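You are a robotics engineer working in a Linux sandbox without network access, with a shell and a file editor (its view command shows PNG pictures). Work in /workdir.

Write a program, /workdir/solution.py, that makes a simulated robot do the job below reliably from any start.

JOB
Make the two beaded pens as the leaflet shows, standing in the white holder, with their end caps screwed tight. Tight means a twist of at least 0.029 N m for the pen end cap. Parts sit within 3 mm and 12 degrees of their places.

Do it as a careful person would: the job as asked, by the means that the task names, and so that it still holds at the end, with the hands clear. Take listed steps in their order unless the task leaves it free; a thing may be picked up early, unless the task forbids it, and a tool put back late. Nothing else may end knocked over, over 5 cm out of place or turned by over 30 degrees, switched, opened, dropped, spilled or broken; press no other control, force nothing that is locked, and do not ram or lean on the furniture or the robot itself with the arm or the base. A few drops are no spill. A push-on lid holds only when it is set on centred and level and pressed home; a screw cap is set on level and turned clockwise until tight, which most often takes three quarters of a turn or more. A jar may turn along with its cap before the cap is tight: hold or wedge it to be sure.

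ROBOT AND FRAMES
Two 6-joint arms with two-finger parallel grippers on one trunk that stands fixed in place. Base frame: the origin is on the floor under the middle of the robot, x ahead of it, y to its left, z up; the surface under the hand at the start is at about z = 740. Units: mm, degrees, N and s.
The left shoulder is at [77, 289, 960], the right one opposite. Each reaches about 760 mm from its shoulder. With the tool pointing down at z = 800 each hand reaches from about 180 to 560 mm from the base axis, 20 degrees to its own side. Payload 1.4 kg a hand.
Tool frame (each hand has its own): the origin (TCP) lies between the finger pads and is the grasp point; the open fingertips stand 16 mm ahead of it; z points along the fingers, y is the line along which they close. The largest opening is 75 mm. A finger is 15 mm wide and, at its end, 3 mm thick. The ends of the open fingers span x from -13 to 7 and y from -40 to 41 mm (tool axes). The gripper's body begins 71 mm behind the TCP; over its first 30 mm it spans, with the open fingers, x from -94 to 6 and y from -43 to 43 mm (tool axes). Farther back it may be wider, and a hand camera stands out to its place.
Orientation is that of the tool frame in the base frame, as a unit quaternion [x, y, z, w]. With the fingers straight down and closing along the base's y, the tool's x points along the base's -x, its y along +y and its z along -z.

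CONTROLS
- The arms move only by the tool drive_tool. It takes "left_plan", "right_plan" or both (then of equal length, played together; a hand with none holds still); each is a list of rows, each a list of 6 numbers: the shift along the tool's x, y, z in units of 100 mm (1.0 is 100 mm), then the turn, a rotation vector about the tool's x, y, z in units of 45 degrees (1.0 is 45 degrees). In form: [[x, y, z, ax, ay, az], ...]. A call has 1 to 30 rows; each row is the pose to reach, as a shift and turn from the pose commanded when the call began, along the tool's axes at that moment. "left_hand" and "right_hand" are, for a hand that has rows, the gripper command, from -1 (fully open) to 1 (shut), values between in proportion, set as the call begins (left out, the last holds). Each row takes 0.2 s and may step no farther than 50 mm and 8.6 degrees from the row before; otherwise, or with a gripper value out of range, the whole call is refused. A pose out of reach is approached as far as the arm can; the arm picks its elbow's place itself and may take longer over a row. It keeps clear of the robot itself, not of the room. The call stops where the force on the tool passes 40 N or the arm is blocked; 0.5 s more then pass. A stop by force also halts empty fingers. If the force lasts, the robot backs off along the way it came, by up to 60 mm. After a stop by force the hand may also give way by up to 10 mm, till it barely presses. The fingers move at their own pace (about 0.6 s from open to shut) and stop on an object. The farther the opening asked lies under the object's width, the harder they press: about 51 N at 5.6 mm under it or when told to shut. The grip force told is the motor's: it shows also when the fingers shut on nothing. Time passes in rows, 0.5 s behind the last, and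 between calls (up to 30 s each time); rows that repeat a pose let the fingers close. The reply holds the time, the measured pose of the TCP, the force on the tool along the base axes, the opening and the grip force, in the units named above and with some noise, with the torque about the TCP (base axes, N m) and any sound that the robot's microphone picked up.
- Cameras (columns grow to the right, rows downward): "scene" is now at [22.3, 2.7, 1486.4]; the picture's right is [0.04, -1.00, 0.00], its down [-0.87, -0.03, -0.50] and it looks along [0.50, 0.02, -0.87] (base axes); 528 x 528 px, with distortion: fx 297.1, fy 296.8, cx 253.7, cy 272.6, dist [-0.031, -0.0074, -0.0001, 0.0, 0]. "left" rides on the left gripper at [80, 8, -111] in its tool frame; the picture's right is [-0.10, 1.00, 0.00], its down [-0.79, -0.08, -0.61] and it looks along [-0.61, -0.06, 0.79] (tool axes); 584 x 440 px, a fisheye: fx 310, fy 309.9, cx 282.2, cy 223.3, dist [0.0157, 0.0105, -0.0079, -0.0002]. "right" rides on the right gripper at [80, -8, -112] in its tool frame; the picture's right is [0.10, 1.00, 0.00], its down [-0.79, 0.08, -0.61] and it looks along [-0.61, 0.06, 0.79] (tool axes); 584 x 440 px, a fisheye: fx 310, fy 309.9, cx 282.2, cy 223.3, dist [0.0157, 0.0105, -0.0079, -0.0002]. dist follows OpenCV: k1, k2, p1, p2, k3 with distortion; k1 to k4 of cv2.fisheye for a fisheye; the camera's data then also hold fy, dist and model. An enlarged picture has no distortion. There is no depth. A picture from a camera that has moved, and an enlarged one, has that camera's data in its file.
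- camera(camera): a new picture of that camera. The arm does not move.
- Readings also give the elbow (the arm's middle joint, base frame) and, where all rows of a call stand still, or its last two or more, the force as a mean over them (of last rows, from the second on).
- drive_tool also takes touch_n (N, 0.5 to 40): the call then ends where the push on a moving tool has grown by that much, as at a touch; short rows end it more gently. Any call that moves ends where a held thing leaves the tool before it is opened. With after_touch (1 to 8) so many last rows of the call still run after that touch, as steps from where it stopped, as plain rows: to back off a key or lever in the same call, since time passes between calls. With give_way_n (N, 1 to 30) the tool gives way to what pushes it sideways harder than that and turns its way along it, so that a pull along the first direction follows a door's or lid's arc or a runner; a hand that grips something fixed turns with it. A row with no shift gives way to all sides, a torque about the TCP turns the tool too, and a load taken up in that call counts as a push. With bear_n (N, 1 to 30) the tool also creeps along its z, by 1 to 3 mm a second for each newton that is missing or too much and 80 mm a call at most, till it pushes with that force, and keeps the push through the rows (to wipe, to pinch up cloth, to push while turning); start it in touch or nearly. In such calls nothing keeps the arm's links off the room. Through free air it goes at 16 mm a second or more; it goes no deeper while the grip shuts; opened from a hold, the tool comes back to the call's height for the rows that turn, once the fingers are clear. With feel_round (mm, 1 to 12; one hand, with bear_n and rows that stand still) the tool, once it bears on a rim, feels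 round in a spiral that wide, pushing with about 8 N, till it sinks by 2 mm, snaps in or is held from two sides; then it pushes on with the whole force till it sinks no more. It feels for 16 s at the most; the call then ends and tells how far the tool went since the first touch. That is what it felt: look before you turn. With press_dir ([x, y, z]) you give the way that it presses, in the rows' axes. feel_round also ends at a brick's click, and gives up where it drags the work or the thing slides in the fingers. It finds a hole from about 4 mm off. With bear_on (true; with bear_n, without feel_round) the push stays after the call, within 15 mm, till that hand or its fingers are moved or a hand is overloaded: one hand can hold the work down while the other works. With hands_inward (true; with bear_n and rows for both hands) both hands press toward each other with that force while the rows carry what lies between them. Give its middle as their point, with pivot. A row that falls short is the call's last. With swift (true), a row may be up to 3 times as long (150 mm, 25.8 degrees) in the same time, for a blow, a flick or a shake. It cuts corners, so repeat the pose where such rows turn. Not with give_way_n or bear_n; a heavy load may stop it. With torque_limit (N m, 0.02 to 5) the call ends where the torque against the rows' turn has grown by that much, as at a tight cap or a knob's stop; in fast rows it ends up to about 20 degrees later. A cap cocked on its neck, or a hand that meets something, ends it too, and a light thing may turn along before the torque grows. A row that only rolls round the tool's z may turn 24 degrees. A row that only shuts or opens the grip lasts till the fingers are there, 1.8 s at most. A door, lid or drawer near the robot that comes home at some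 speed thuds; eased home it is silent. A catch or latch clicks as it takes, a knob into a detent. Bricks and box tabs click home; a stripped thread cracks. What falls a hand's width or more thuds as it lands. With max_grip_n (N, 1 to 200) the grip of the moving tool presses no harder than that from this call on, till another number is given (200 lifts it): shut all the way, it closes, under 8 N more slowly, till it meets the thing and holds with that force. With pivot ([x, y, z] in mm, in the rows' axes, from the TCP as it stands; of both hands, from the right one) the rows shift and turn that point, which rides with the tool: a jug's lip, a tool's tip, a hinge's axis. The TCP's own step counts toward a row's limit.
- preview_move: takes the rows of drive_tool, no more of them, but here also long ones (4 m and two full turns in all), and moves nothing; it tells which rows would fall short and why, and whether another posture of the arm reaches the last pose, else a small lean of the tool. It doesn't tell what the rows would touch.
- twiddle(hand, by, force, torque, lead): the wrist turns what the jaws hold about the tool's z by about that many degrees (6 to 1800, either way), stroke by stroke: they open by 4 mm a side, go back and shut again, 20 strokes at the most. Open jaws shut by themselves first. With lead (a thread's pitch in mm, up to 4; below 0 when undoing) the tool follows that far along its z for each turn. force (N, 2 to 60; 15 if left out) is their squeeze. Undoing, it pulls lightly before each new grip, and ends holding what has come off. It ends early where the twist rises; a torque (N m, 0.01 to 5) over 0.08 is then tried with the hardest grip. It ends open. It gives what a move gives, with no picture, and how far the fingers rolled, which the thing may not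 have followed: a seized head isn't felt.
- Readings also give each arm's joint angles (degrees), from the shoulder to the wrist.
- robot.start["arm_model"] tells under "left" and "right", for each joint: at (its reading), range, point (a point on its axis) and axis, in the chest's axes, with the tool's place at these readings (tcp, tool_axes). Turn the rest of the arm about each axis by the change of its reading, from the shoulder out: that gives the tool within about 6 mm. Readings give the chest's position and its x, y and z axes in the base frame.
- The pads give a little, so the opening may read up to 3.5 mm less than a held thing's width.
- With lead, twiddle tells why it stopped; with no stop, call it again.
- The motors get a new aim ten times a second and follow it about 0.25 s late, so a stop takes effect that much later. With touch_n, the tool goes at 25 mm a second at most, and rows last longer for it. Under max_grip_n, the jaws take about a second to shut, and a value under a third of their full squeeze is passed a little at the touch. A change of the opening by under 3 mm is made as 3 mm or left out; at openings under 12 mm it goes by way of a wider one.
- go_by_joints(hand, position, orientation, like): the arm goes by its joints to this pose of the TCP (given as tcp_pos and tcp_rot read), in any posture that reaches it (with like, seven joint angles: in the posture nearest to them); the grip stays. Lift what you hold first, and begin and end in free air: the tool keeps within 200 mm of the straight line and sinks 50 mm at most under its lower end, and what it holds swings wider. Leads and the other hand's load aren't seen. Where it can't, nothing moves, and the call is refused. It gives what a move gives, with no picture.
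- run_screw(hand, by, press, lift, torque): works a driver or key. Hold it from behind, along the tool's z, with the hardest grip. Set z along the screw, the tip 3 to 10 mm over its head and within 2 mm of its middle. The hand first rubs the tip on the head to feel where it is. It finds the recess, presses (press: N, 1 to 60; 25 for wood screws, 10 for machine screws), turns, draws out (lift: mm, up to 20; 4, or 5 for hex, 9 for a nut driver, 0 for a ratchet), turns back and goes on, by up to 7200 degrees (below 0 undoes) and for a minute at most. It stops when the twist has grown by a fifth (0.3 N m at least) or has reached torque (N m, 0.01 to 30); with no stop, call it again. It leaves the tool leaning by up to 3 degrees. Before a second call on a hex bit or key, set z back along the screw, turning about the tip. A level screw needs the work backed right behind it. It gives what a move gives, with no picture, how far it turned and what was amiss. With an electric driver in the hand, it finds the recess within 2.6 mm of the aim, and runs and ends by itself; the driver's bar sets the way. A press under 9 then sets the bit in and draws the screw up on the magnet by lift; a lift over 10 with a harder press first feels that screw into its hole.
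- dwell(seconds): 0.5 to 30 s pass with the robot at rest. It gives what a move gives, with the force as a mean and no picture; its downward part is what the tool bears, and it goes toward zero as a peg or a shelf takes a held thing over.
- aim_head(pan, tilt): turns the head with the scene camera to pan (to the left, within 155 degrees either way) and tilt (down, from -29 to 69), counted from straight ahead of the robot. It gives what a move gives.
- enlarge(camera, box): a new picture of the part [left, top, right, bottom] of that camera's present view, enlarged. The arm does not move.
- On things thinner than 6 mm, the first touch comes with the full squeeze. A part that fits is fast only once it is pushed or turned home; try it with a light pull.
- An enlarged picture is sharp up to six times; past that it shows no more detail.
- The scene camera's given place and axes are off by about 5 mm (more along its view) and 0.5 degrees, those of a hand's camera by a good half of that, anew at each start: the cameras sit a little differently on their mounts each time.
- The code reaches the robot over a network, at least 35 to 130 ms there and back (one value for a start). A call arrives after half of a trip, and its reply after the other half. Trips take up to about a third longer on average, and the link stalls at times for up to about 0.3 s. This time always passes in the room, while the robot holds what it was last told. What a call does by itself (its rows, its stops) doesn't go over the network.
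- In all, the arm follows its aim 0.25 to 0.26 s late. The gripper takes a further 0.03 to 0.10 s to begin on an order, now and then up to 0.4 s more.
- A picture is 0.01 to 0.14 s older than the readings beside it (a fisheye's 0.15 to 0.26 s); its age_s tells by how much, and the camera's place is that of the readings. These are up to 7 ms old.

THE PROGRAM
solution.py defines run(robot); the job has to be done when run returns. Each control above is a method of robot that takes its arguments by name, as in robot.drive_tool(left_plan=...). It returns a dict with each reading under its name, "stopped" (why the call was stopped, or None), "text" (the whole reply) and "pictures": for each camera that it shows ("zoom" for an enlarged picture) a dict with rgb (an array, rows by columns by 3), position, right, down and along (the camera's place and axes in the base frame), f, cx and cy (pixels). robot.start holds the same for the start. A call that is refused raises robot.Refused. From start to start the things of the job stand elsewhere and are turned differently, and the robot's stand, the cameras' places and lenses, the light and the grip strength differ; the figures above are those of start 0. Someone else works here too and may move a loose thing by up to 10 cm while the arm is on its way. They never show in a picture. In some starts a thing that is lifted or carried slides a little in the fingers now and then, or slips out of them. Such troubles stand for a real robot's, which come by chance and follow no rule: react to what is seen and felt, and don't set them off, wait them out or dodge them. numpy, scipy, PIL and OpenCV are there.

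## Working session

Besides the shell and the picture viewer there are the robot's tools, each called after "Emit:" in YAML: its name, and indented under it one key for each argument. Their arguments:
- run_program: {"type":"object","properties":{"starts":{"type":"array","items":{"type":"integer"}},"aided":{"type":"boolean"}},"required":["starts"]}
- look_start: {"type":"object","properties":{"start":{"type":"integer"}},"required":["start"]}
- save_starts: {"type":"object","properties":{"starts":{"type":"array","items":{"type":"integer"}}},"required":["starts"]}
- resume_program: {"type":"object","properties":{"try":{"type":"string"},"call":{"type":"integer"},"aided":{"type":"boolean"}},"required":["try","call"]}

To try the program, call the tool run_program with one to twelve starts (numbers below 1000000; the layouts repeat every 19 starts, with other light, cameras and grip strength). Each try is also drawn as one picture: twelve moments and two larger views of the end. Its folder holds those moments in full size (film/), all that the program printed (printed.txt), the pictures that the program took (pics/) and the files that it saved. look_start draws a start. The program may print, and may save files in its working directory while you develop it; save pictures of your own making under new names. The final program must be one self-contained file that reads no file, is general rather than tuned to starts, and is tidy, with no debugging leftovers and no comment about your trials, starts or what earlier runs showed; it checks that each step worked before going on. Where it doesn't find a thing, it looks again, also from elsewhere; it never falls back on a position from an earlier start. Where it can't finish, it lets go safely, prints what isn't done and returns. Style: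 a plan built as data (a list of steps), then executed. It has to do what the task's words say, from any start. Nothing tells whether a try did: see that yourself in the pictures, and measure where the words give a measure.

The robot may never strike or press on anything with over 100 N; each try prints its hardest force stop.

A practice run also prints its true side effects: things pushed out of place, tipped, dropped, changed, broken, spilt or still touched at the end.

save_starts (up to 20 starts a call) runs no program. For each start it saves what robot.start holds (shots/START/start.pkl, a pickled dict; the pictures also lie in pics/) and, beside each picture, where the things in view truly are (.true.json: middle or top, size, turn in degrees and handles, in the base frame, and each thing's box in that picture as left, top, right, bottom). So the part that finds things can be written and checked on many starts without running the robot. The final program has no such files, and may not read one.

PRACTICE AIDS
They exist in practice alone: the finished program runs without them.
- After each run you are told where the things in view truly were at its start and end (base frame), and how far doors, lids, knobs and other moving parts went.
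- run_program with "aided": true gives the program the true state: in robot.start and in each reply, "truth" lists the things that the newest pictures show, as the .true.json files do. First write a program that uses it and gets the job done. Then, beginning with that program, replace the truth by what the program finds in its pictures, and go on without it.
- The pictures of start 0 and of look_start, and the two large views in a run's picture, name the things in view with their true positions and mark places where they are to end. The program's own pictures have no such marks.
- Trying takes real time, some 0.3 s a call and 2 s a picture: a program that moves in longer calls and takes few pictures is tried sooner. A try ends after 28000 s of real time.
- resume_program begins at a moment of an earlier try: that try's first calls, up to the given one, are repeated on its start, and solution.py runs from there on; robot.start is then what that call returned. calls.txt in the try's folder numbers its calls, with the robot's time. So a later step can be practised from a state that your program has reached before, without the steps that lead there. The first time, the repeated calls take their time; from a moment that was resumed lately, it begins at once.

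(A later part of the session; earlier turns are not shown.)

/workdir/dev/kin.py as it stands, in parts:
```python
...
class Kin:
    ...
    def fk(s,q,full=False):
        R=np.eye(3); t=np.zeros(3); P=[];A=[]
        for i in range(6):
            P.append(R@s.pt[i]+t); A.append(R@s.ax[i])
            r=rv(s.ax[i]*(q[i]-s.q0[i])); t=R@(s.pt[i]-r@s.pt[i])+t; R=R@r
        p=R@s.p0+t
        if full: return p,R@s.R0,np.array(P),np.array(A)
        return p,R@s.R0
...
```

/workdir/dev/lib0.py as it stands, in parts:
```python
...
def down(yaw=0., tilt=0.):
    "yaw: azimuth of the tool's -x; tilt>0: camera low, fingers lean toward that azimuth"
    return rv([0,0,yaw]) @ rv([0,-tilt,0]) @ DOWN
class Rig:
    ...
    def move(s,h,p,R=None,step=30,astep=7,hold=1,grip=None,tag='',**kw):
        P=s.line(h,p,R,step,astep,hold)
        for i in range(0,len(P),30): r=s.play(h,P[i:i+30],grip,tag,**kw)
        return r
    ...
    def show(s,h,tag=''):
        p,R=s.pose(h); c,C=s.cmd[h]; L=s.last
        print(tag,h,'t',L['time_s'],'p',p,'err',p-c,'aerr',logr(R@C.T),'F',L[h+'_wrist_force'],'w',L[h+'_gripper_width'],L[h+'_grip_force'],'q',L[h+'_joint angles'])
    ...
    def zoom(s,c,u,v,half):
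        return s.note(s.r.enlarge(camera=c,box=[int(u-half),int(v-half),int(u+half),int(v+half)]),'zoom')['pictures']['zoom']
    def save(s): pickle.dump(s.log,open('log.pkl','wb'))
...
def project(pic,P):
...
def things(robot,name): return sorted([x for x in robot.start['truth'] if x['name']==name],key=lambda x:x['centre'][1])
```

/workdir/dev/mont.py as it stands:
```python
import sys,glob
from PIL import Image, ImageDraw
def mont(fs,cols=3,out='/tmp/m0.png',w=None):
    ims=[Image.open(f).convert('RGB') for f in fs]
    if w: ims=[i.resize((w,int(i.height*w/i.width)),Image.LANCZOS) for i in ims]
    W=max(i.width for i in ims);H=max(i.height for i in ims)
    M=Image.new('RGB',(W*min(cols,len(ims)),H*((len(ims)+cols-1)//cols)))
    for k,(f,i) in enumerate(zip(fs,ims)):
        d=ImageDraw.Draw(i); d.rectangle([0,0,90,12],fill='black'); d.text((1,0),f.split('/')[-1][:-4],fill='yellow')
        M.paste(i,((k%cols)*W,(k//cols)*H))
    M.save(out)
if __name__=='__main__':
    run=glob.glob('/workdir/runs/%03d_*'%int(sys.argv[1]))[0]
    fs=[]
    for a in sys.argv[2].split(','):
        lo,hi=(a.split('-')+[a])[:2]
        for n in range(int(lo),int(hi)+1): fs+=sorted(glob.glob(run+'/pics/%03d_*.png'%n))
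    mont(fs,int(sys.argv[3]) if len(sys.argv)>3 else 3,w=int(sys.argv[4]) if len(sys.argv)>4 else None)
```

View /tmp/m0.png

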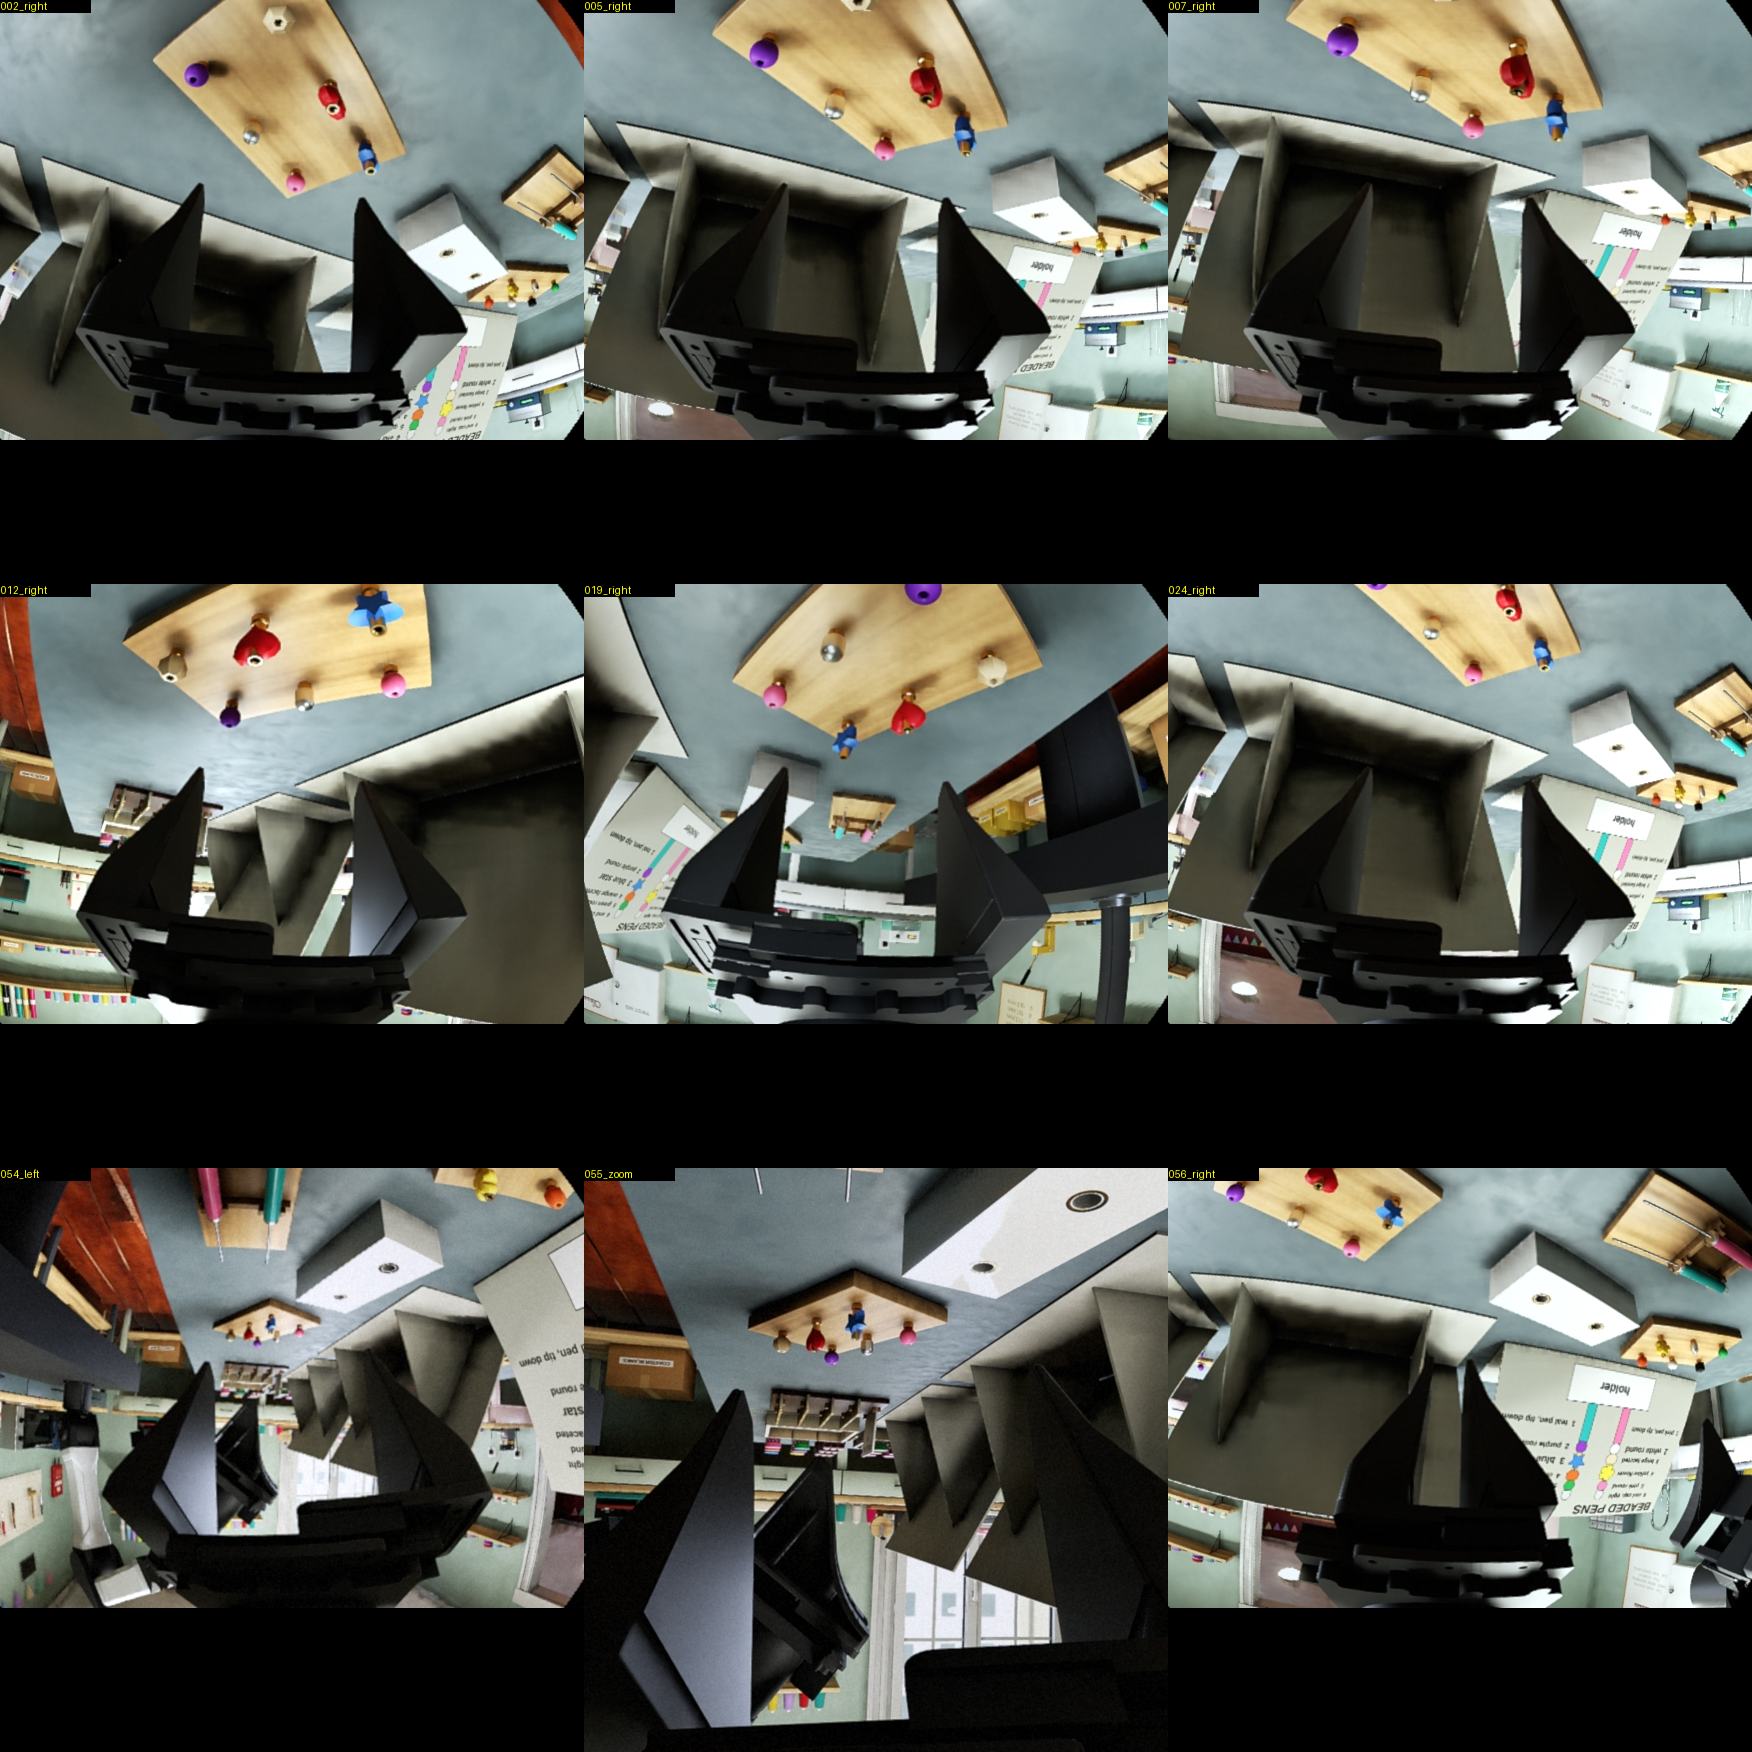

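```bash
cd /workdir/dev; cat > vis0.py <<'EOF'
import numpy as np, cv2, json, glob, pickle
from scipy.spatial.transform import Rotation as Rot
from scipy.ndimage import map_coordinates, gaussian_filter1d
np.set_printoptions(precision=2, suppress=True, linewidth=200)
def rv(v): return Rot.from_rotvec(v, degrees=True).as_matrix()
def logr(R): return Rot.from_matrix(R).as_rotvec(degrees=True)
class View:
    def __init__(s,pic):
        s.rgb=np.asarray(pic['rgb'],np.float32); s.pos=np.array(pic['position'],float)
        s.R=Rot.from_matrix(np.c_[pic['right'],pic['down'],pic['along']]).as_matrix()
        s.f=np.array([pic['f'],pic.get('fy',pic['f'])]); s.c=np.array([pic['cx'],pic['cy']]); s.model=pic.get('model'); s.k=pic.get('dist')
    def bend(s,t):
        if s.model=='fisheye': k=s.k; return t*(1+k[0]*t**2+k[1]*t**4+k[2]*t**6+k[3]*t**8)
        r=np.tan(np.minimum(t,1.5))
        return r*(1+s.k[0]*np.minimum(r,2)**2+s.k[1]*np.minimum(r,2)**4) if s.model else r
    def lpx(s,C):
        r=np.hypot(C[...,0],C[...,1])+1e-9
        return s.c+s.f*C[...,:2]*(s.bend(np.arctan2(r,C[...,2]))/r)[...,None]
    def px(s,P): return s.lpx((np.asarray(P,float)-s.pos)@s.R)
    def ray(s,px):
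        d=(np.asarray(px,float)-s.c)/s.f; r=np.hypot(d[...,0],d[...,1])+1e-9
        T=np.linspace(0,1.45 if s.model!='radial' else 1.1,3000); t=np.interp(r,s.bend(T),T)
        return np.concatenate([d*(np.sin(t)/r)[...,None],np.cos(t)[...,None]],-1)@s.R.T
    def onz(s,px,z):
        d=s.ray(px); return s.pos+d*((z-s.pos[2])/d[...,2])[...,None]
def load(f):
    p=json.load(open(f[:-4]+'.json')); p['rgb']=cv2.imread(f)[:,:,::-1]; return View(p)
def sample(img,px): return map_coordinates(img,[px[...,1],px[...,0]],order=1,cval=np.nan)
def find_edges(img,px,nrm,reach,sig=1.0):
    "falling edge of img along the outward normal"
    t=np.arange(-reach-3,reach+3.1,.5)
    prof=sample(img,px[:,None]+t[None,:,None]*nrm[:,None])
    g=-gaussian_filter1d(prof,2*sig,axis=1,order=1,mode='nearest')*2
    g=np.nan_to_num(g); w=g*np.exp(-.5*(t/reach)**2)*(np.abs(t)<=reach)
    i=np.clip(w.argmax(1),1,len(t)-2); k=np.arange(len(px))
    a,b,c=g[k,i-1],g[k,i],g[k,i+1]
    d=np.clip(.5*(a-c)/np.minimum(a-2*b+c,-1e-9),-1,1)
    return t[i]+.5*d,b
def box_outline(eye,hx,hy,z0,z1,n=30):
    "silhouette samples of an upright box in its own frame: points, tangents"
    C=np.array([[hx,hy],[-hx,hy],[-hx,-hy],[hx,-hy]]);P=[];T=[]
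    for i in range(4):
        a,b=C[i],C[(i+1)%4]; d=(b-a)/np.linalg.norm(b-a); out=np.array([d[1],-d[0]])
        z=z0 if (eye[:2]-a)@out>0 else z1
        u=np.linspace(.04,.96,n)[:,None]; P.append(np.c_[a+u*(b-a),np.full(n,z)]); T.append(np.tile([*d,0],(n,1)))
    return np.vstack(P),np.vstack(T)
EOF
cat > cal1.py <<'EOF'
from vis0 import *
from scipy.optimize import least_squares
import sys
LAY={'right':{'purple':(55,30,769),'pink':(-55,30,769),'blue':(-55,-30,774),'red':(0,-30,774)},'left':{'green':(-55,-30,769),'yellow':(55,-30,774),'orange':(55,30,769)}}
HUE={'purple':(265,295),'pink':(320,345),'blue':(200,225),'red':(350,366),'green':(110,150),'yellow':(48,64),'orange':(8,24)}
def blobs(v,name):
    hsv=cv2.cvtColor(v.rgb/255,cv2.COLOR_RGB2HSV); lo,hi=HUE[name]
    m=(((hsv[...,0]-lo)%360)<hi-lo)&(hsv[...,1]>(.3 if name=='pink' else .62 if name in('orange','yellow') else .5))&(hsv[...,2]>.25)
    n,l,st,c=cv2.connectedComponentsWithStats(cv2.morphologyEx(m.astype(np.uint8),cv2.MORPH_OPEN,np.ones((3,3))))
    return c[1:][st[1:,4]>40]
def fitboard(v,h,c,yaw,H,draw=None):
    B=rv([0,0,yaw]); o=np.array([*c,0.]); p0,R0=v.pos.copy(),v.R.copy()
    tcp=p0+R0@[0,0,137]
    def cam(x): r=rv(x[3:6]); return tcp+r@(p0-tcp)+x[:3], r@R0
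    def px(x,P): p,R=cam(x); return v.lpx((P@B.T+o-p)@R)
    x=np.zeros(6); PP=[];UU=[]
    for n,P in LAY[h].items():
        u=px(x,np.array([P],float))[0]; b=blobs(v,n)
        if len(b) and 15<u[1]:
            d=np.linalg.norm(b-u,axis=1)
            if d.min()<50: PP.append(P);UU.append(b[d.argmin()])
    PP=np.array(PP,float);UU=np.array(UU); S=np.array([10,10,10,4,4,4.])
    if len(PP): x=least_squares(lambda x:np.r_[(px(x,PP)-UU).ravel()/3,x/S],x,loss='soft_l1').x
    s=(v.rgb[...,0]-v.rgb[...,2])/(v.rgb[...,0]+v.rgb[...,2]+30)
    s=(v.rgb[...,0]-v.rgb[...,2])/255
    for reach in (20,10,5,3,3):
        P,T=box_outline((cam(x)[0]-o)@B,80,55,740,H)
        u=px(x,P); t=px(x,P+T)-u; n=np.c_[t[:,1],-t[:,0]]/np.linalg.norm(t,axis=1)[:,None]
        n*=np.sign(((u-px(x,np.array([[0,0,H]])))*n).sum(1))[:,None]
        d,g=find_edges(s,u,n,reach); ok=g>.012; e=u+d[:,None]*n
        f=lambda x:np.r_[((px(x,P[ok])-e[ok])*n[ok]).sum(1)/(reach/10),x/S]
        r=least_squares(f,x,loss='cauchy'); x=r.x
    res=f(x)[:-6]*.3
    if draw is not None:
        im=v.rgb.astype(np.uint8).copy()
        for q in px(x,P): cv2.circle(im,tuple(map(int,q)),1,(255,0,0),-1)
        for q in px(x,np.array(list(LAY[h].values()),float)): cv2.circle(im,tuple(map(int,q)),2,(0,255,255),-1)
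        draw.append(im)
    return x,np.median(np.abs(res)),(np.abs(res)<.7).sum(),cam(x)
if __name__=='__main__':
  out={}
  for st in (2,18,21):
    run=f'../runs/005_start{st}'; L=pickle.load(open(run+'/log.pkl','rb'))
    T=json.load(open(f'../shots/{st%19}/pics/000_scene.true.json'))['things']
    caps=sorted([x for x in T if x['name']=='pen end cap'],key=lambda x:x['centre'][1])
    D=[]
    for h,cap in zip(('right','left'),caps):
        B=rv([0,0,cap['yaw']]); c=(np.array(cap['centre'])-B@[0,30 if h=='right' else -30,0])[:2]
        for i,l in enumerate(L[:50]):
            if h in l['pics']:
                v=load(f'{run}/pics/{i+1:03d}_{h}.png')
                x,r,n,cam=fitboard(v,h,c,cap['yaw'],float(sys.argv[1]),D)
                q=np.array(L[i-1][h+'_joint angles'])[[0,1,3,4,5,6]]
                print(st,h,q,x,'%.2f'%r,n); out.setdefault((st,h),[]).append((q,v.pos,v.R,cam,n))
    cv2.imwrite(f'/tmp/d{st}.png',cv2.resize(np.vstack([np.hstack(D[i:i+5]) for i in range(0,20,5)]),None,fx=.6,fy=.6,interpolation=cv2.INTER_AREA)[:,:,::-1])
  pickle.dump(out,open('cal1.pkl','wb'))
EOF
python3 cal1.py 752
```

```text
2 right [ 19.4  26.8 100.5  37.6  89.8  -0.3] [-2.85  3.87 -2.81 -2.68 -1.79  0.61] 0.08 96Traceback (most recent call last):
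  File "/workdir/dev/cal1.py", line 51, in <module>
    v=load(f'{run}/pics/{i+1:03d}_{h}.png')
  File "/workdir/dev/vis0.py", line 27, in load
    p=json.load(open(f[:-4]+'.json')); p['rgb']=cv2.imread(f)[:,:,::-1]; return View(p)
                ~~~~^^^^^^^^^^^^^^^^
FileNotFoundError: [Errno 2] No such file or directory: '../runs/005_start2/pics/004_right.json'
```

```bash
cd /workdir/dev; python3 - <<'EOF'
s=open('cal1.py').read()
s=s.replace("        for i,l in enumerate(L[:50]):\n            if h in l['pics']:","        F=iter(sorted(glob.glob(f'{run}/pics/*_{h}.png'))[1:])\n        for i,l in enumerate(L[:41]):\n            if h in l['pics']:").replace("load(f'{run}/pics/{i+1:03d}_{h}.png')","load(next(F))")
open('cal1.py','w').write(s)
EOF
python3 cal1.py 752
```

```text
2 right [ 19.4  26.8 100.5  37.6  89.8  -0.3] [-2.85  3.87 -2.81 -2.68 -1.79  0.61] 0.08 96
2 right [ 19.5  15.4 125.7   4.   89.7  -0.1] [-3.54  3.64 -1.03 -2.85 -1.76 -0.66] 0.16 64
2 right [ 19.5  12.  136.4 -13.   89.9   0. ] [-6.83 -3.87  0.63 -1.11 -1.47  0.24] 0.07 61
2 right [ 26.   18.8 118.9  16.4 114.4  40.4] [-2.27  2.51 -0.97 -2.02 -1.76  0.28] 0.08 81
2 right [ 28.3  31.2  98.3  49.5 124.8  88.4] [-8.43  9.34 -3.06 -4.15 -4.87  0.48] 0.12 69
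2 right [ 19.9  15.4 126.    4.1  90.3   0.1] [-4.06  5.31 -0.81 -3.03 -1.79 -0.71] 0.16 68
2 right [ 13.5  18.8 119.1  15.8  65.6 -40.3] [-1.4  -0.34 -3.21 -1.82 -1.63  0.37] 0.06 73
2 right [ 11.   30.9  98.8  49.1  55.  -88.3] [ 0.55  0.25 -5.57 -2.1  -1.4   1.56] 0.13 72
2 right [ 19.5  15.5 125.6   4.   89.7  -0.3] [-3.4   2.94 -1.46 -2.67 -1.8  -0.54] 0.16 68
2 right [ 19.5   8.3 119.1  17.7  89.7  -0.3] [-3.61 -1.6  -0.3  -1.37 -1.44  0.23] 0.06 64
2 left [-0.3 38.6 81.  45.2 89.8 -0.1] [-6.76 -7.33 -2.99 -1.83 -1.37  9.41] 0.24 75
2 left [ -0.1  26.2 110.3   8.7  90.   -0.1] [-2.67 -2.59 -4.11 -5.74  0.15  6.67] 0.11 82
2 left [  0.   22.2 122.3  -8.9  90.1  -0.1] [-2.4  -2.49 -4.5  -6.69  0.25  5.63] 0.12 74
2 left [ -5.2  29.5 102.9  21.   66.1 -39.6] [-8.68 -1.73 -2.35 -4.83  3.04  7.  ] 0.12 71
2 left [ -7.4  42.9  78.6  56.7  55.  -87. ] [-8.57  3.8  -1.51 -2.45  4.78  7.22] 0.08 73
2 left [  0.   26.2 110.5   8.6  89.9   0. ] [-2.73 -1.81 -4.09 -5.77  0.27  6.77] 0.10 84
2 left [  5.4  29.5 103.3  20.7 114.2  39.5] [-4.93 -4.14 -4.89 -3.1  -5.79  7.5 ] 0.18 64
2 left [  7.5  42.5  79.3  56.1 124.8  86.7] [ 6.35  5.89 -5.29 -2.07 -4.19  7.54] 0.06 72
2 left [  0.3  26.  110.6   8.7  90.3   0.2] [-2.35 -3.7  -4.2  -5.77  0.23  6.58] 0.12 83
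2 left [  0.2  20.1 104.4  20.7  90.3   0.1] [-2.02 -3.45 -4.39 -5.95  0.14  6.6 ] 0.09 72
18 right [18.5 38.3 82.  44.8 89.8 -0.1] [-7.26 -0.71 -2.23 -3.89 -2.84  4.59] 0.23 92
18 right [ 18.7  25.8 110.8   8.7  90.    0.2] [-11.16   0.23  -2.94  -6.13  -3.68   1.73] 0.23 61
18 right [ 18.7  21.8 122.7  -9.   90.    0.2] [-11.25  -4.26  -3.8   -4.51  -3.89   4.09] 0.16 61
18 right [ 24.1  29.  103.7  20.9 114.1  39.8] [-11.84  -2.2   -3.33  -5.01  -1.99   3.29] 0.21 68
18 right [ 26.2  42.6  79.1  56.6 124.6  87. ] [-4.48 -0.82 -1.6  -2.86  2.04  4.87] 0.15 76
18 right [ 19.   25.5 111.4   8.3  90.5   0.4] [-12.18   2.04  -3.09  -6.18  -3.75   1.86] 0.18 64
18 right [ 13.4  28.9 104.   20.4  65.9 -39.4] [ 0.32  0.64 -3.92 -3.46 -2.85  4.25] 0.09 72
18 right [ 11.1  42.3  79.5  56.4  55.2 -86.8] [ 2.51  2.8  -4.68 -1.1  -2.87  5.01] 0.09 73
18 right [ 18.5  25.6 111.2   8.7  89.8  -0.4] [-9.31 -4.89 -5.57 -3.8  -4.56  4.83] 0.21 68
18 right [ 18.4  19.7 104.8  20.9  89.8  -0.4] [-19.2    7.64  -5.51  -7.41  -6.05   0.86] 0.10 65
18 left [-2.3 40.4 78.4 46.2 89.8 -0.3] [-16.63  -2.57  -1.25   1.23  -0.72   3.04] 0.27 90
18 left [ -2.3  27.3 108.6   9.6  90.   -0.1] [-10.67  -0.79  -7.4   -0.47   2.01   2.96] 0.11 90
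18 left [ -2.4  23.3 120.4  -8.2  89.9   0. ] [ -9.76  -0.84 -10.5   -0.96   2.04   2.84] 0.11 84
18 left [ -7.3  30.6 101.4  21.2  66.3 -39.4] [-10.4    3.89  -5.96   0.02   3.34   3.11] 0.17 80
18 left [ -9.5  44.1  76.6  57.1  55.1 -86.5] [-4.48  8.82 -4.9   0.53  3.59  2.18] 0.12 75
18 left [ -2.5  27.2 108.9   9.2  89.6  -0.3] [-10.45  -0.14  -7.43  -0.39   2.38   3.07] 0.11 87
18 left [  2.9  30.5 101.3  21.4 113.8  39.2] [-15.68  -9.99  -6.73   1.78  -2.19   3.69] 0.20 74
18 left [  5.1  44.2  76.3  57.5 124.9  86.9] [ 0.42 -6.89 -2.45  0.94  0.29  2.53] 0.14 73
18 left [ -2.1  27.2 108.9   9.2  90.1   0.1] [-10.21  -2.31  -7.2   -0.3    2.17   2.89] 0.10 92
18 left [ -2.2  21.6 102.8  20.9  90.    0. ] [-11.39  -3.46  -7.58  -0.01   1.76   3.14] 0.11 78
21 right [ 19.6  26.6 100.7  37.9  89.8  -0.1] [-2.06  2.91  1.04 -2.06 -1.77  0.31] 0.08 96
21 right [ 19.5  15.8 125.4   4.   89.8   0.1] [-4.54  2.13  1.85 -1.95 -1.69 -0.38] 0.13 73
21 right [ 19.5  12.  136.3 -12.8  89.9   0.1] [-7.74 -5.51  3.37 -0.09 -1.27  0.77] 0.11 63
21 right [ 25.8  19.1 118.4  16.5 114.3  40.4] [-3.93  3.78  2.26 -1.58 -2.03  0.28] 0.09 78
21 right [ 28.4  31.2  98.4  49.3 124.9  88.2] [-10.09  10.85   0.42  -3.77  -5.26   0.55] 0.16 69
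21 right [ 19.8  15.5 125.6   4.3  90.2   0.2] [-5.15  3.68  2.09 -1.96 -1.73 -0.09] 0.14 72
21 right [ 13.7  19.  118.8  16.1  66.  -40.3] [-2.21  0.33 -0.03 -1.7  -1.39  0.42] 0.06 74
21 right [ 11.2  31.2  98.4  49.3  55.1 -88.1] [ 0.34 -0.35 -2.47 -2.12 -1.03  1.5 ] 0.12 72
21 right [ 19.7  15.6 125.6   4.2  89.9  -0.1] [-4.8   2.46  1.85 -1.95 -1.71 -0.37] 0.12 73
21 right [ 19.7   8.2 118.9  18.3  89.9  -0.1] [-4.4  -0.28  3.1  -1.24 -1.38 -0.03] 0.07 64
21 left [ 0.  39.2 80.  45.8 89.9 -0.3] [-9.29 -4.36  1.55 -1.6  -1.26  9.32] 0.20 87
21 left [  0.1  26.4 110.1   8.8  90.1  -0.1] [-6.56 -0.47 -1.2  -5.44  0.43  6.67] 0.12 84
21 left [  0.1  22.4 121.8  -8.8  90.1  -0.1] [  1.66 -16.32   0.94   0.53   3.28   5.82] 0.19 53
21 left [ -5.2  29.5 103.   21.   66.4 -39.3] [ -6.73 -27.48  21.33  11.99   5.94   9.82] 0.21 44
21 left [ -7.4  42.7  78.9  56.3  55.3 -86.8] [-7.7   9.53  0.66 -2.21  4.49  7.12] 0.08 75
21 left [ -0.1  26.1 110.3   9.   89.8   0. ] [-6.13 -0.18 -1.15 -5.25  0.78  6.76] 0.15 83
21 left [  5.6  29.4 103.2  20.9 114.2  39.6] [-8.51  2.58  0.23 -7.37 -3.45  6.74] 0.18 69
21 left [  7.5  42.6  79.2  56.1 124.8  86.8] [ 5.1   1.93 -2.29 -2.2  -3.84  7.52] 0.11 73
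21 left [  0.2  26.1 110.3   8.9  90.4   0.2] [-6.66 -1.76 -1.47 -5.45  0.35  6.52] 0.09 86
21 left [  0.2  19.5 104.5  21.4  90.4   0.2] [-6.62 -1.44 -1.47 -5.54  0.25  6.51] 0.07 72
```

View /tmp/d21.png

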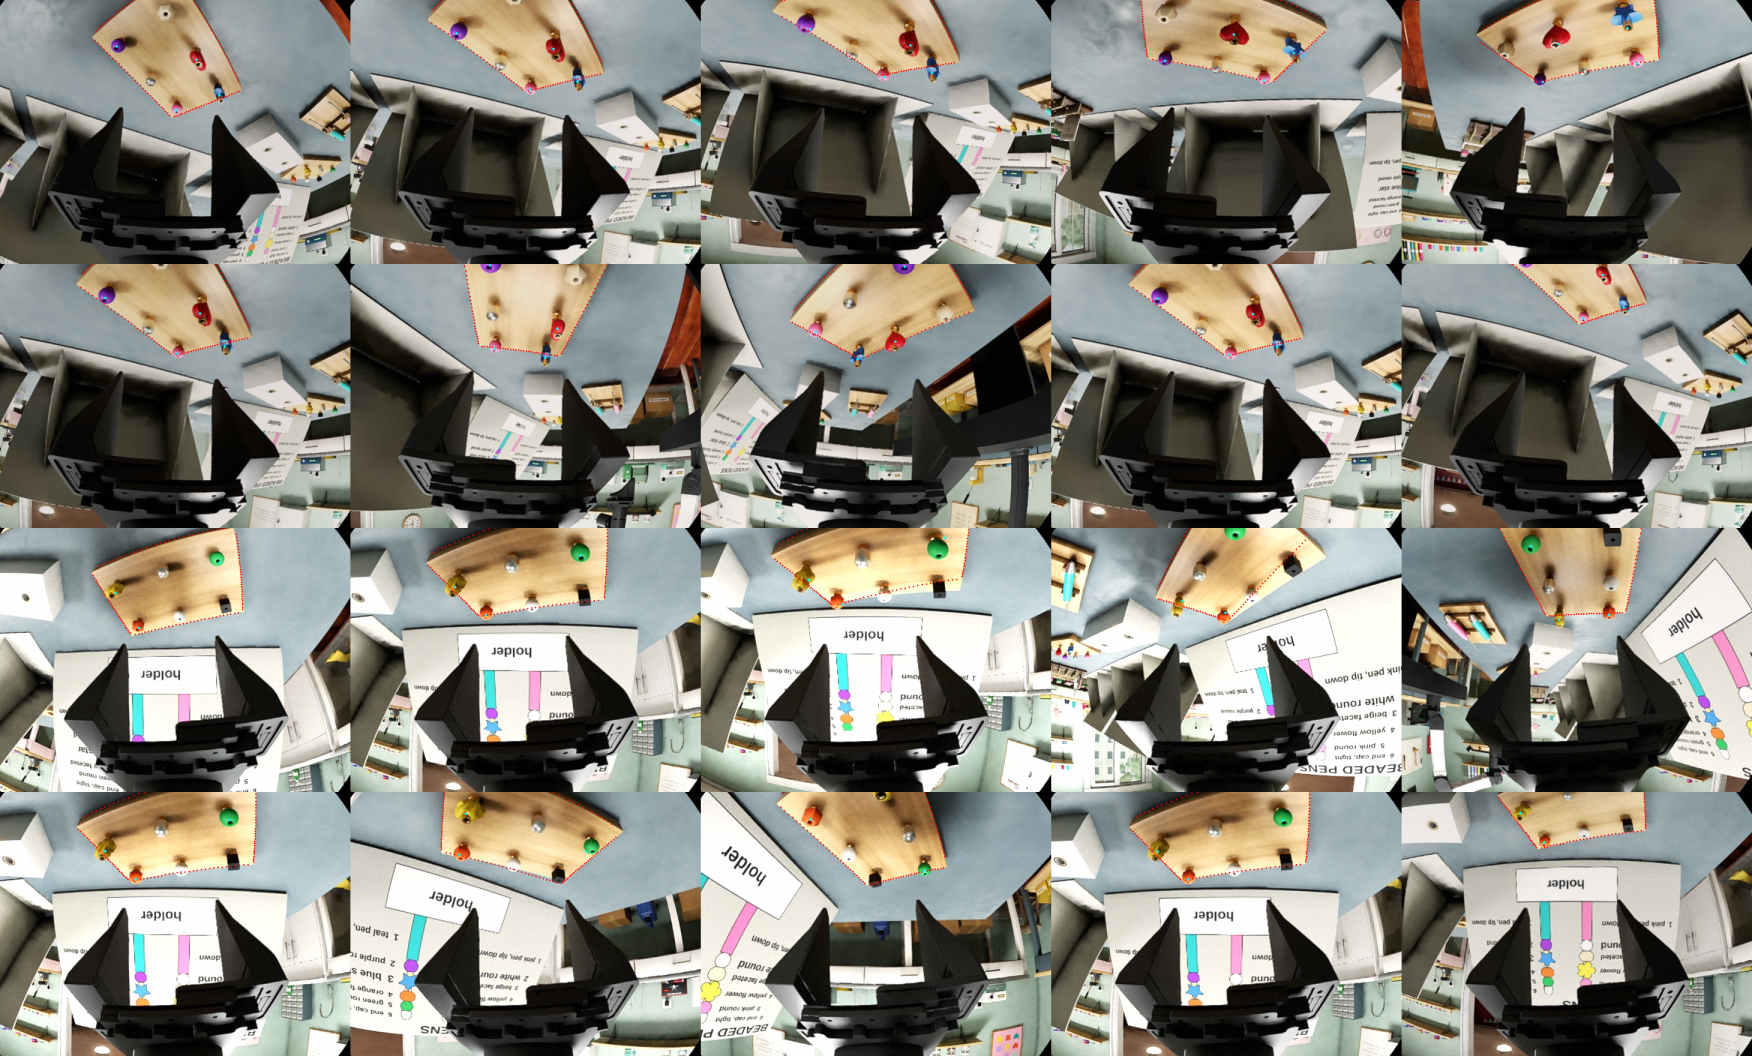

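```bash
cd /workdir/dev; cat > cal2.py <<'EOF'
from cal1 import *
from kin import Kin
ROUND={'right':[('purple',(55,30)),('pink',(-55,30))],'left':[('green',(-55,-30))]}
CH={'purple':(.3,-1,.7),'pink':(.3,-1,.7),'green':(-1,1,0)}
def sphere(eye,c,r,n=24):
    d=c-eye; D=np.linalg.norm(d); d=d/D; a=np.cross(d,[0,0,1.]); a/=np.linalg.norm(a); b=np.cross(d,a)
    t=np.linspace(0,2*np.pi,n,endpoint=False)[:,None]; rr=r*np.sqrt(1-r*r/D/D)
    return c-d*r*r/D+rr*(np.cos(t)*a+np.sin(t)*b), -np.sin(t)*a+np.cos(t)*b
def measure(v,h,p,R,H,reach):
    "p,R camera in board frame"
    px=lambda P:v.lpx((P-p)@R); out=[]
    G=[(*box_outline(p,80,55,740,H),np.array([0,0,H]),(1,0,-1),0)]
    for n,c in ROUND[h]: c=np.array([*c,769.]); G.append((*sphere(p,c,7.5),c,CH[n],1))
    for P,T,c,ch,k in G:
        s=v.rgb@np.array(ch,np.float32)/255
        u=px(P); t=px(P+.1*T)-u; n=np.c_[t[:,1],-t[:,0]]/np.linalg.norm(t,axis=1)[:,None]
        n*=np.sign(((u-px(c))*n).sum(1))[:,None]
        d,g=find_edges(s,u,n,reach); ok=g>.015
        out.append(np.c_[P,u+d[:,None]*n,n,np.full(len(P),k)][ok])
    return np.vstack(out)
C1=pickle.load(open('cal1.pkl','rb'))
for st in (2,18,21):
    run=f'../runs/005_start{st}'; S=pickle.load(open(f'../shots/{st%19}/start.pkl','rb'))
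    T=json.load(open(f'../shots/{st%19}/pics/000_scene.true.json'))['things']
    caps=sorted([x for x in T if x['name']=='pen end cap'],key=lambda x:x['centre'][1])
    for h,cap in zip(('right','left'),caps):
        K=Kin(S['arm_model'][h]); B=rv([0,0,cap['yaw']]); o=np.array(cap['centre'])-B@[0,30 if h=='right' else -30,0]; o[2]=0
        V=[load(f) for f in sorted(glob.glob(f'{run}/pics/*_{h}.png'))[1:11]]; Q=[x[0] for x in C1[st,h]]
        FK=[K.fk(q,True) for q in Q]
        def cam(x,i,e=np.zeros(6)):
            p,R,P,A=FK[i]; c=V[i].pos+V[i].R@x[6:9]; C=V[i].R@rv(x[9:12])
            for j in range(5,-1,-1): r=rv(A[j]*x[j]); c=P[j]+r@(c-P[j]); C=r@C
            r=rv(e[3:]); t=c+C@[0,0,137]; c=t+r@(c-t)+e[:3]; C=r@C
            return (c-o)@B,B.T@C
        SG=np.array([2,2,2,4,4,4,3,3,3,.4,.4,.4,3.])
        x=np.zeros(13)
        f=lambda x:np.r_[np.concatenate([np.r_[((cam(x,i)[0]+cam(x,i)[1]@[0,0,137])-(C1[st,h][i][3][0]+C1[st,h][i][3][1]@[0,0,137]-o)@B)/3,logr(cam(x,i)[1].T@B.T@C1[st,h][i][3][1])] for i in range(10)]),x/SG]
        x=least_squares(f,x,loss='cauchy').x
        def res(x,i,M,e=np.zeros(6)):
            p,R=cam(x,i,e); P=M[:,:3].copy(); top=(M[:,7]==0)&(P[:,2]>745); P[top,2]=754+x[12]
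            return ((V[i].lpx((P-p)@R)-M[:,3:5])*M[:,5:7]).sum(1)
        E=np.zeros((10,6)); SE=np.array([2,2,2,1,1,1.])
        for reach in (12,6,3):
            Ms=[measure(V[i],h,*cam(x,i,E[i]),754+x[12],reach) for i in range(10)]
            x=least_squares(lambda x:np.r_[np.concatenate([res(x,i,Ms[i]) for i in range(10)])/2,x/SG],x,loss='cauchy').x
            for i in range(10): E[i]=least_squares(lambda e:np.r_[res(x,i,Ms[i],e)/(reach/10),e/SE],E[i],loss='cauchy').x
        Hs=[]
        for i in range(10):
            y=least_squares(lambda y:np.r_[res(np.r_[x[:12],y[6]],i,Ms[i],y[:6])/.3,y/10],np.r_[E[i],x[12]],loss='cauchy').x; Hs.append(y[6]+754)
        print(st,h,x,'H',np.median(Hs))
        if st!=21:
          for i in range(10): print('     ',E[i],'%.2f'%np.median(np.abs(res(x,i,Ms[i],E[i]))))
EOF
time python3 cal2.py
```

```text
2 right [ 1.18 -1.08  1.62 -1.86  2.21 -0.57  0.71  0.21 -0.61  0.5  -0.02 -0.09  0.64] H 754.9665139323932
      [-1.22  1.64  0.15 -0.47  0.04 -0.51] 0.21
      [-0.29  1.9   2.11 -0.93  0.76 -1.48] 0.31
      [ 0.85  0.91  0.21 -0.54  0.24 -0.97] 0.25
      [ 0.51  0.33 -0.45 -0.43 -0.23 -0.33] 0.17
      [ 0.65 -0.33 -1.13 -0.45 -0.08 -0.41] 0.20
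      [-1.88  3.04  1.9  -0.95  0.25 -0.46] 0.29
      [ 0.76  0.5   0.16 -0.01  0.13 -0.26] 0.15
      [ 0.71  0.24 -0.29 -0.17  0.36 -0.22] 0.27
      [-0.04  1.38  1.56 -0.83  0.73 -1.4 ] 0.22
      [-1.77 -0.42  2.91 -0.2   0.11 -0.47] 0.11
2 left [-1.22 -1.15  1.39 -0.58 -1.38  7.64 -2.13 -2.72  1.29  0.2  -0.45 -0.05  1.08] H 755.3399029181352
      [-0.2  -0.32 -0.18  0.25 -0.24  0.27] 0.29
      [ 0.51 -0.91  0.38  0.39  0.74  0.09] 0.23
      [ 0.94  0.13 -0.48 -0.14  0.49  0.37] 0.13
      [-0.3   0.93  1.69 -0.25  0.66  0.64] 0.22
      [ 2.13  1.07  0.68 -0.61  0.72  0.24] 0.12
      [ 0.31 -0.09  0.35  0.27  0.83  0.19] 0.30
      [0.84 0.67 0.11 0.04 0.17 0.25] 0.15
      [ 1.28  0.03 -0.39  0.36  0.46  0.53] 0.09
      [ 0.63 -2.28  0.42  0.43  0.81 -0.05] 0.26
      [ 1.23 -0.49  0.29 -0.26  0.22  0.32] 0.09
18 right [ 0.62 -1.39  1.27 -0.39  1.33 -5.69  2.11 -3.99  1.58  0.24 -0.2  -0.17  1.15] H 755.0977785828056
      [-4.65  6.07  2.55 -2.7  -1.42 -1.43] 0.34
      [ 1.62  0.39 -0.41 -0.19  0.62 -0.17] 0.13
      [ 1.6  -0.03 -0.79 -0.25  0.66 -0.14] 0.14
      [ 2.41  0.28 -0.07 -0.33  0.69 -0.11] 0.10
      [ 0.3   0.63  1.08  0.02  0.26 -0.03] 0.25
      [ 1.03  2.14 -0.35 -0.25  0.67  0.03] 0.12
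      [ 1.2   1.39  0.95 -0.38  0.85 -0.31] 0.15
      [ 2.72  2.07 -0.18 -0.3   1.3  -0.14] 0.13
      [ 2.18 -0.11 -0.4  -0.14  0.76 -0.17] 0.12
      [ 2.19  0.41 -0.01 -0.07  0.76 -0.08] 0.15
18 left [ 0.64 -0.37  0.31  0.87  1.88  2.56 -0.95 -4.83 -8.52  0.06  0.03 -0.01  2.82] H 755.6996611389143
      [-1.84 -3.06  3.1   1.38 -0.62  2.  ] 0.40
      [ 1.2  -0.79  0.46  0.2   1.16  0.36] 0.22
      [ 0.37 -0.76 -0.39  0.13  0.91  0.15] 0.28
      [ 2.35  1.62  2.86 -0.66  1.71  0.62] 0.21
      [ 5.56  2.34  1.92 -1.57  1.73  0.64] 0.17
      [0.79 0.36 0.41 0.07 1.05 0.37] 0.26
      [ 2.38  1.54 -0.46 -0.19  0.62  0.72] 0.20
      [ 3.72 -0.55  1.17  0.03  1.    1.59] 0.28
      [ 1.23 -2.09  0.62  0.27  1.06  0.2 ] 0.28
      [ 2.62 -0.71 -0.33 -0.23  0.87  0.58] 0.12
21 right [ 1.26 -0.84  1.58 -1.98  2.23 -0.1   0.18  3.54 -3.41  0.28  0.03  0.01  0.7 ] H 754.9527218047581
21 left [-1.06 -0.9   0.97 -0.34 -0.98  7.47 -0.79 -0.92 -5.23  0.23 -0.21 -0.11  1.6 ] H 755.2876371897898
real	0m8.855s
user	0m12.167s
sys	0m0.132s
```

```bash
cd /workdir/dev; cat > e3.py <<'EOF'
def run(robot):
    g=Rig(robot); t0=time.time()
    caps=things(robot,'pen end cap'); pens=things(robot,'beadable pen'); H=things(robot,'pen holder')[0]
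    home=dict(g.cmd)
    def zoomat(h,P,half=49):
        p=g.cam(h); 
        for q in P:
            u=project(p,np.array(q,float))[0]; u=np.clip(u,half,[584-half,440-half]); g.zoom(h,*u,half)
    h='left'
    cap=caps[1]; B=rv([0,0,cap['yaw']]); o=np.array(cap['centre'])+B@[0,30,0]
    g.move(h,o+B@[0,-20,45],down(cap['yaw']+90,38),hold=2)
    zoomat(h,[o+B@[55,-30,5],o+B@[0,-30,0],o+B@[-55,-30,0],o+B@[55,30,0]])
    c=np.mean([p['centre'] for p in pens],0)
    g.move(h,c+[50,0,70],down(pens[0]['yaw']+90,0),hold=2)
    B=rv([0,0,pens[0]['yaw']]); pc=np.array(pens[0]['centre'])
    zoomat(h,[pc+B@[-55,0,0],pc+B@[0,0,0],pc+B@[60,0,0]])
    g.zoom(h,282,150,150)
    g.move(h,np.array(H['centre'])+[40,20,90],down(-20,0),hold=2)
    B=rv([0,0,H['yaw']]); 
    zoomat(h,[np.array(H['centre'])+B@[35,0,20]])
    g.move(h,*home[h])
    h='right'
    cap=caps[0]; B=rv([0,0,cap['yaw']]); o=np.array(cap['centre'])-B@[0,30,0]
    g.move(h,o+B@[-10,-20,50],down(cap['yaw']+90,38),hold=2)
    zoomat(h,[o+B@[55,-30,0],o+B@[-55,-30,5]])
    g.move(h,[420,-100,960],down(20,40),grip=1.)
    g.move(h,[420,-60,960],down(20,90)@rv([0,0,90]),hold=2)
    g.show(h); p=g.cam('scene'); u=project(p,g.cmd[h][0]-g.cmd[h][1][:,2]*90)[0]; g.zoom('scene',*u,90); u=project(p,g.cmd[h][0])[0]; g.zoom('scene',*u,44)
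    g.move(h,[420,-60,960],down(20,90),hold=2)
    g.show(h); p=g.cam('scene'); u=project(p,g.cmd[h][0]-g.cmd[h][1][:,2]*90)[0]; g.zoom('scene',*u,90)
    g.move(h,[400,-60,830],down(0,25),hold=2,grip=.6)
    g.move('left',[400,90,860],down(-90,45),hold=2)
    zoomat('left',[g.cmd[h][0]]); g.zoom('left',282,200,130)
    print(time.time()-t0)
    g.save()
EOF
cat lib0.py e3.py > ../solution.py
```

```text
(no output)
```

Emit:
run_program:
  starts: [2]
  aided: true

```text
start 2: the program ran to its end; ended at 33 s after 33 calls; force stops 0; side effects: none; picture: runs/006_start2/film.png
truly, at the start (base frame, mm): pen holder middle [488.0, 78.0, 760.0], turned 78.0 degrees; beadable pen middle [344.0, 128.0, 764.0], turned -83.0 degrees; round bead middle [537.0, 310.0, 769.0], turned -69.0 degrees; faceted bead middle [376.0, -201.0, 769.0], turned -120.0 degrees; flower bead middle [500.0, 238.0, 774.0], turned -69.0 degrees; round bead middle [483.0, -136.0, 769.0], turned -120.0 degrees; beadable pen middle [387.0, 133.0, 764.0], turned -83.0 degrees; round bead middle [428.0, -231.0, 769.0], turned -120.0 degrees; star bead middle [431.0, -106.0, 774.0], turned -120.0 degrees; faceted bead middle [557.0, 258.0, 769.0], turned -69.0 degrees; round bead middle [462.0, 340.0, 769.0], turned -69.0 degrees; pen end cap middle [481.0, 289.0, 769.0], turned -69.0 degrees; pen end cap middle [455.0, -183.0, 769.0], turned -120.0 degrees; short divider middle [390.0, -620.0, 764.0], turned -90.0 degrees; long divider middle [430.0, -620.0, 764.0], turned -90.0 degrees; short divider middle [470.0, -620.0, 764.0], turned -90.0 degrees
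truly, at the end (base frame, mm): pen holder middle [488.0, 78.0, 760.0], turned 78.0 degrees; beadable pen middle [344.0, 128.0, 764.0], turned -83.0 degrees; round bead middle [537.0, 310.0, 769.0], turned -69.0 degrees; faceted bead middle [376.0, -201.0, 769.0], turned -120.0 degrees; flower bead middle [500.0, 238.0, 774.0], turned -69.0 degrees; round bead middle [483.0, -136.0, 769.0], turned -120.0 degrees; beadable pen middle [387.0, 133.0, 764.0], turned -83.0 degrees; round bead middle [428.0, -231.0, 769.0], turned -120.0 degrees; star bead middle [431.0, -106.0, 774.0], turned -120.0 degrees; faceted bead middle [557.0, 258.0, 769.0], turned -69.0 degrees; round bead middle [462.0, 340.0, 769.0], turned -69.0 degrees; pen end cap middle [481.0, 289.0, 769.0], turned -69.0 degrees; pen end cap middle [455.0, -183.0, 769.0], turned -120.0 degrees; heart bead middle [403.0, -153.0, 774.0], turned -120.0 degrees; pen rest middle [365.0, 134.0, 752.0], turned -83.0 degrees; pin board middle [429.0, -168.0, 754.0], turned -120.0 degrees
 right t 22.0 p [420.1 -59.5 962.1] err [0.1 0.5 2.1] aerr [-0.07  0.05  0.1 ] F [0.2, -0.2, 0.9] w 0.0 38.5 q [33.0, 21.8, 0.0, 156.1, -87.8, 102.9, 89.9]
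 right t 25.8 p [419.8 -60.7 959.4] err [-0.2 -0.7 -0.6] aerr [0.26 0.38 0.36] F [0.9, -0.9, 0.4] w 0.0 37.4 q [41.6, 10.4, 0.0, 151.9, -72.2, 111.3, 0.4]
66.55031251907349
```

```bash
cd /workdir; ls runs/006_start2/pics | grep png | tr '\n' ' '; python3 -c "
import sys; sys.path.insert(0,'dev')
from mont import *
fs=sorted(glob.glob('runs/006_start2/pics/*zoom.png'))
mont(fs[:12],4,w=480); mont(fs[12:],3,out='/tmp/m1.png')"
```

```text
000_left.png 000_right.png 000_scene.png 002_left.png 003_zoom.png 004_zoom.png 005_zoom.png 006_zoom.png 009_left.png 010_zoom.png 011_zoom.png 012_zoom.png 013_zoom.png 015_left.png 016_zoom.png 020_right.png 021_zoom.png 022_zoom.png 026_scene.png 027_zoom.png 028_zoom.png 030_scene.png 031_zoom.png 035_left.png 036_zoom.png 037_zoom.png 
```

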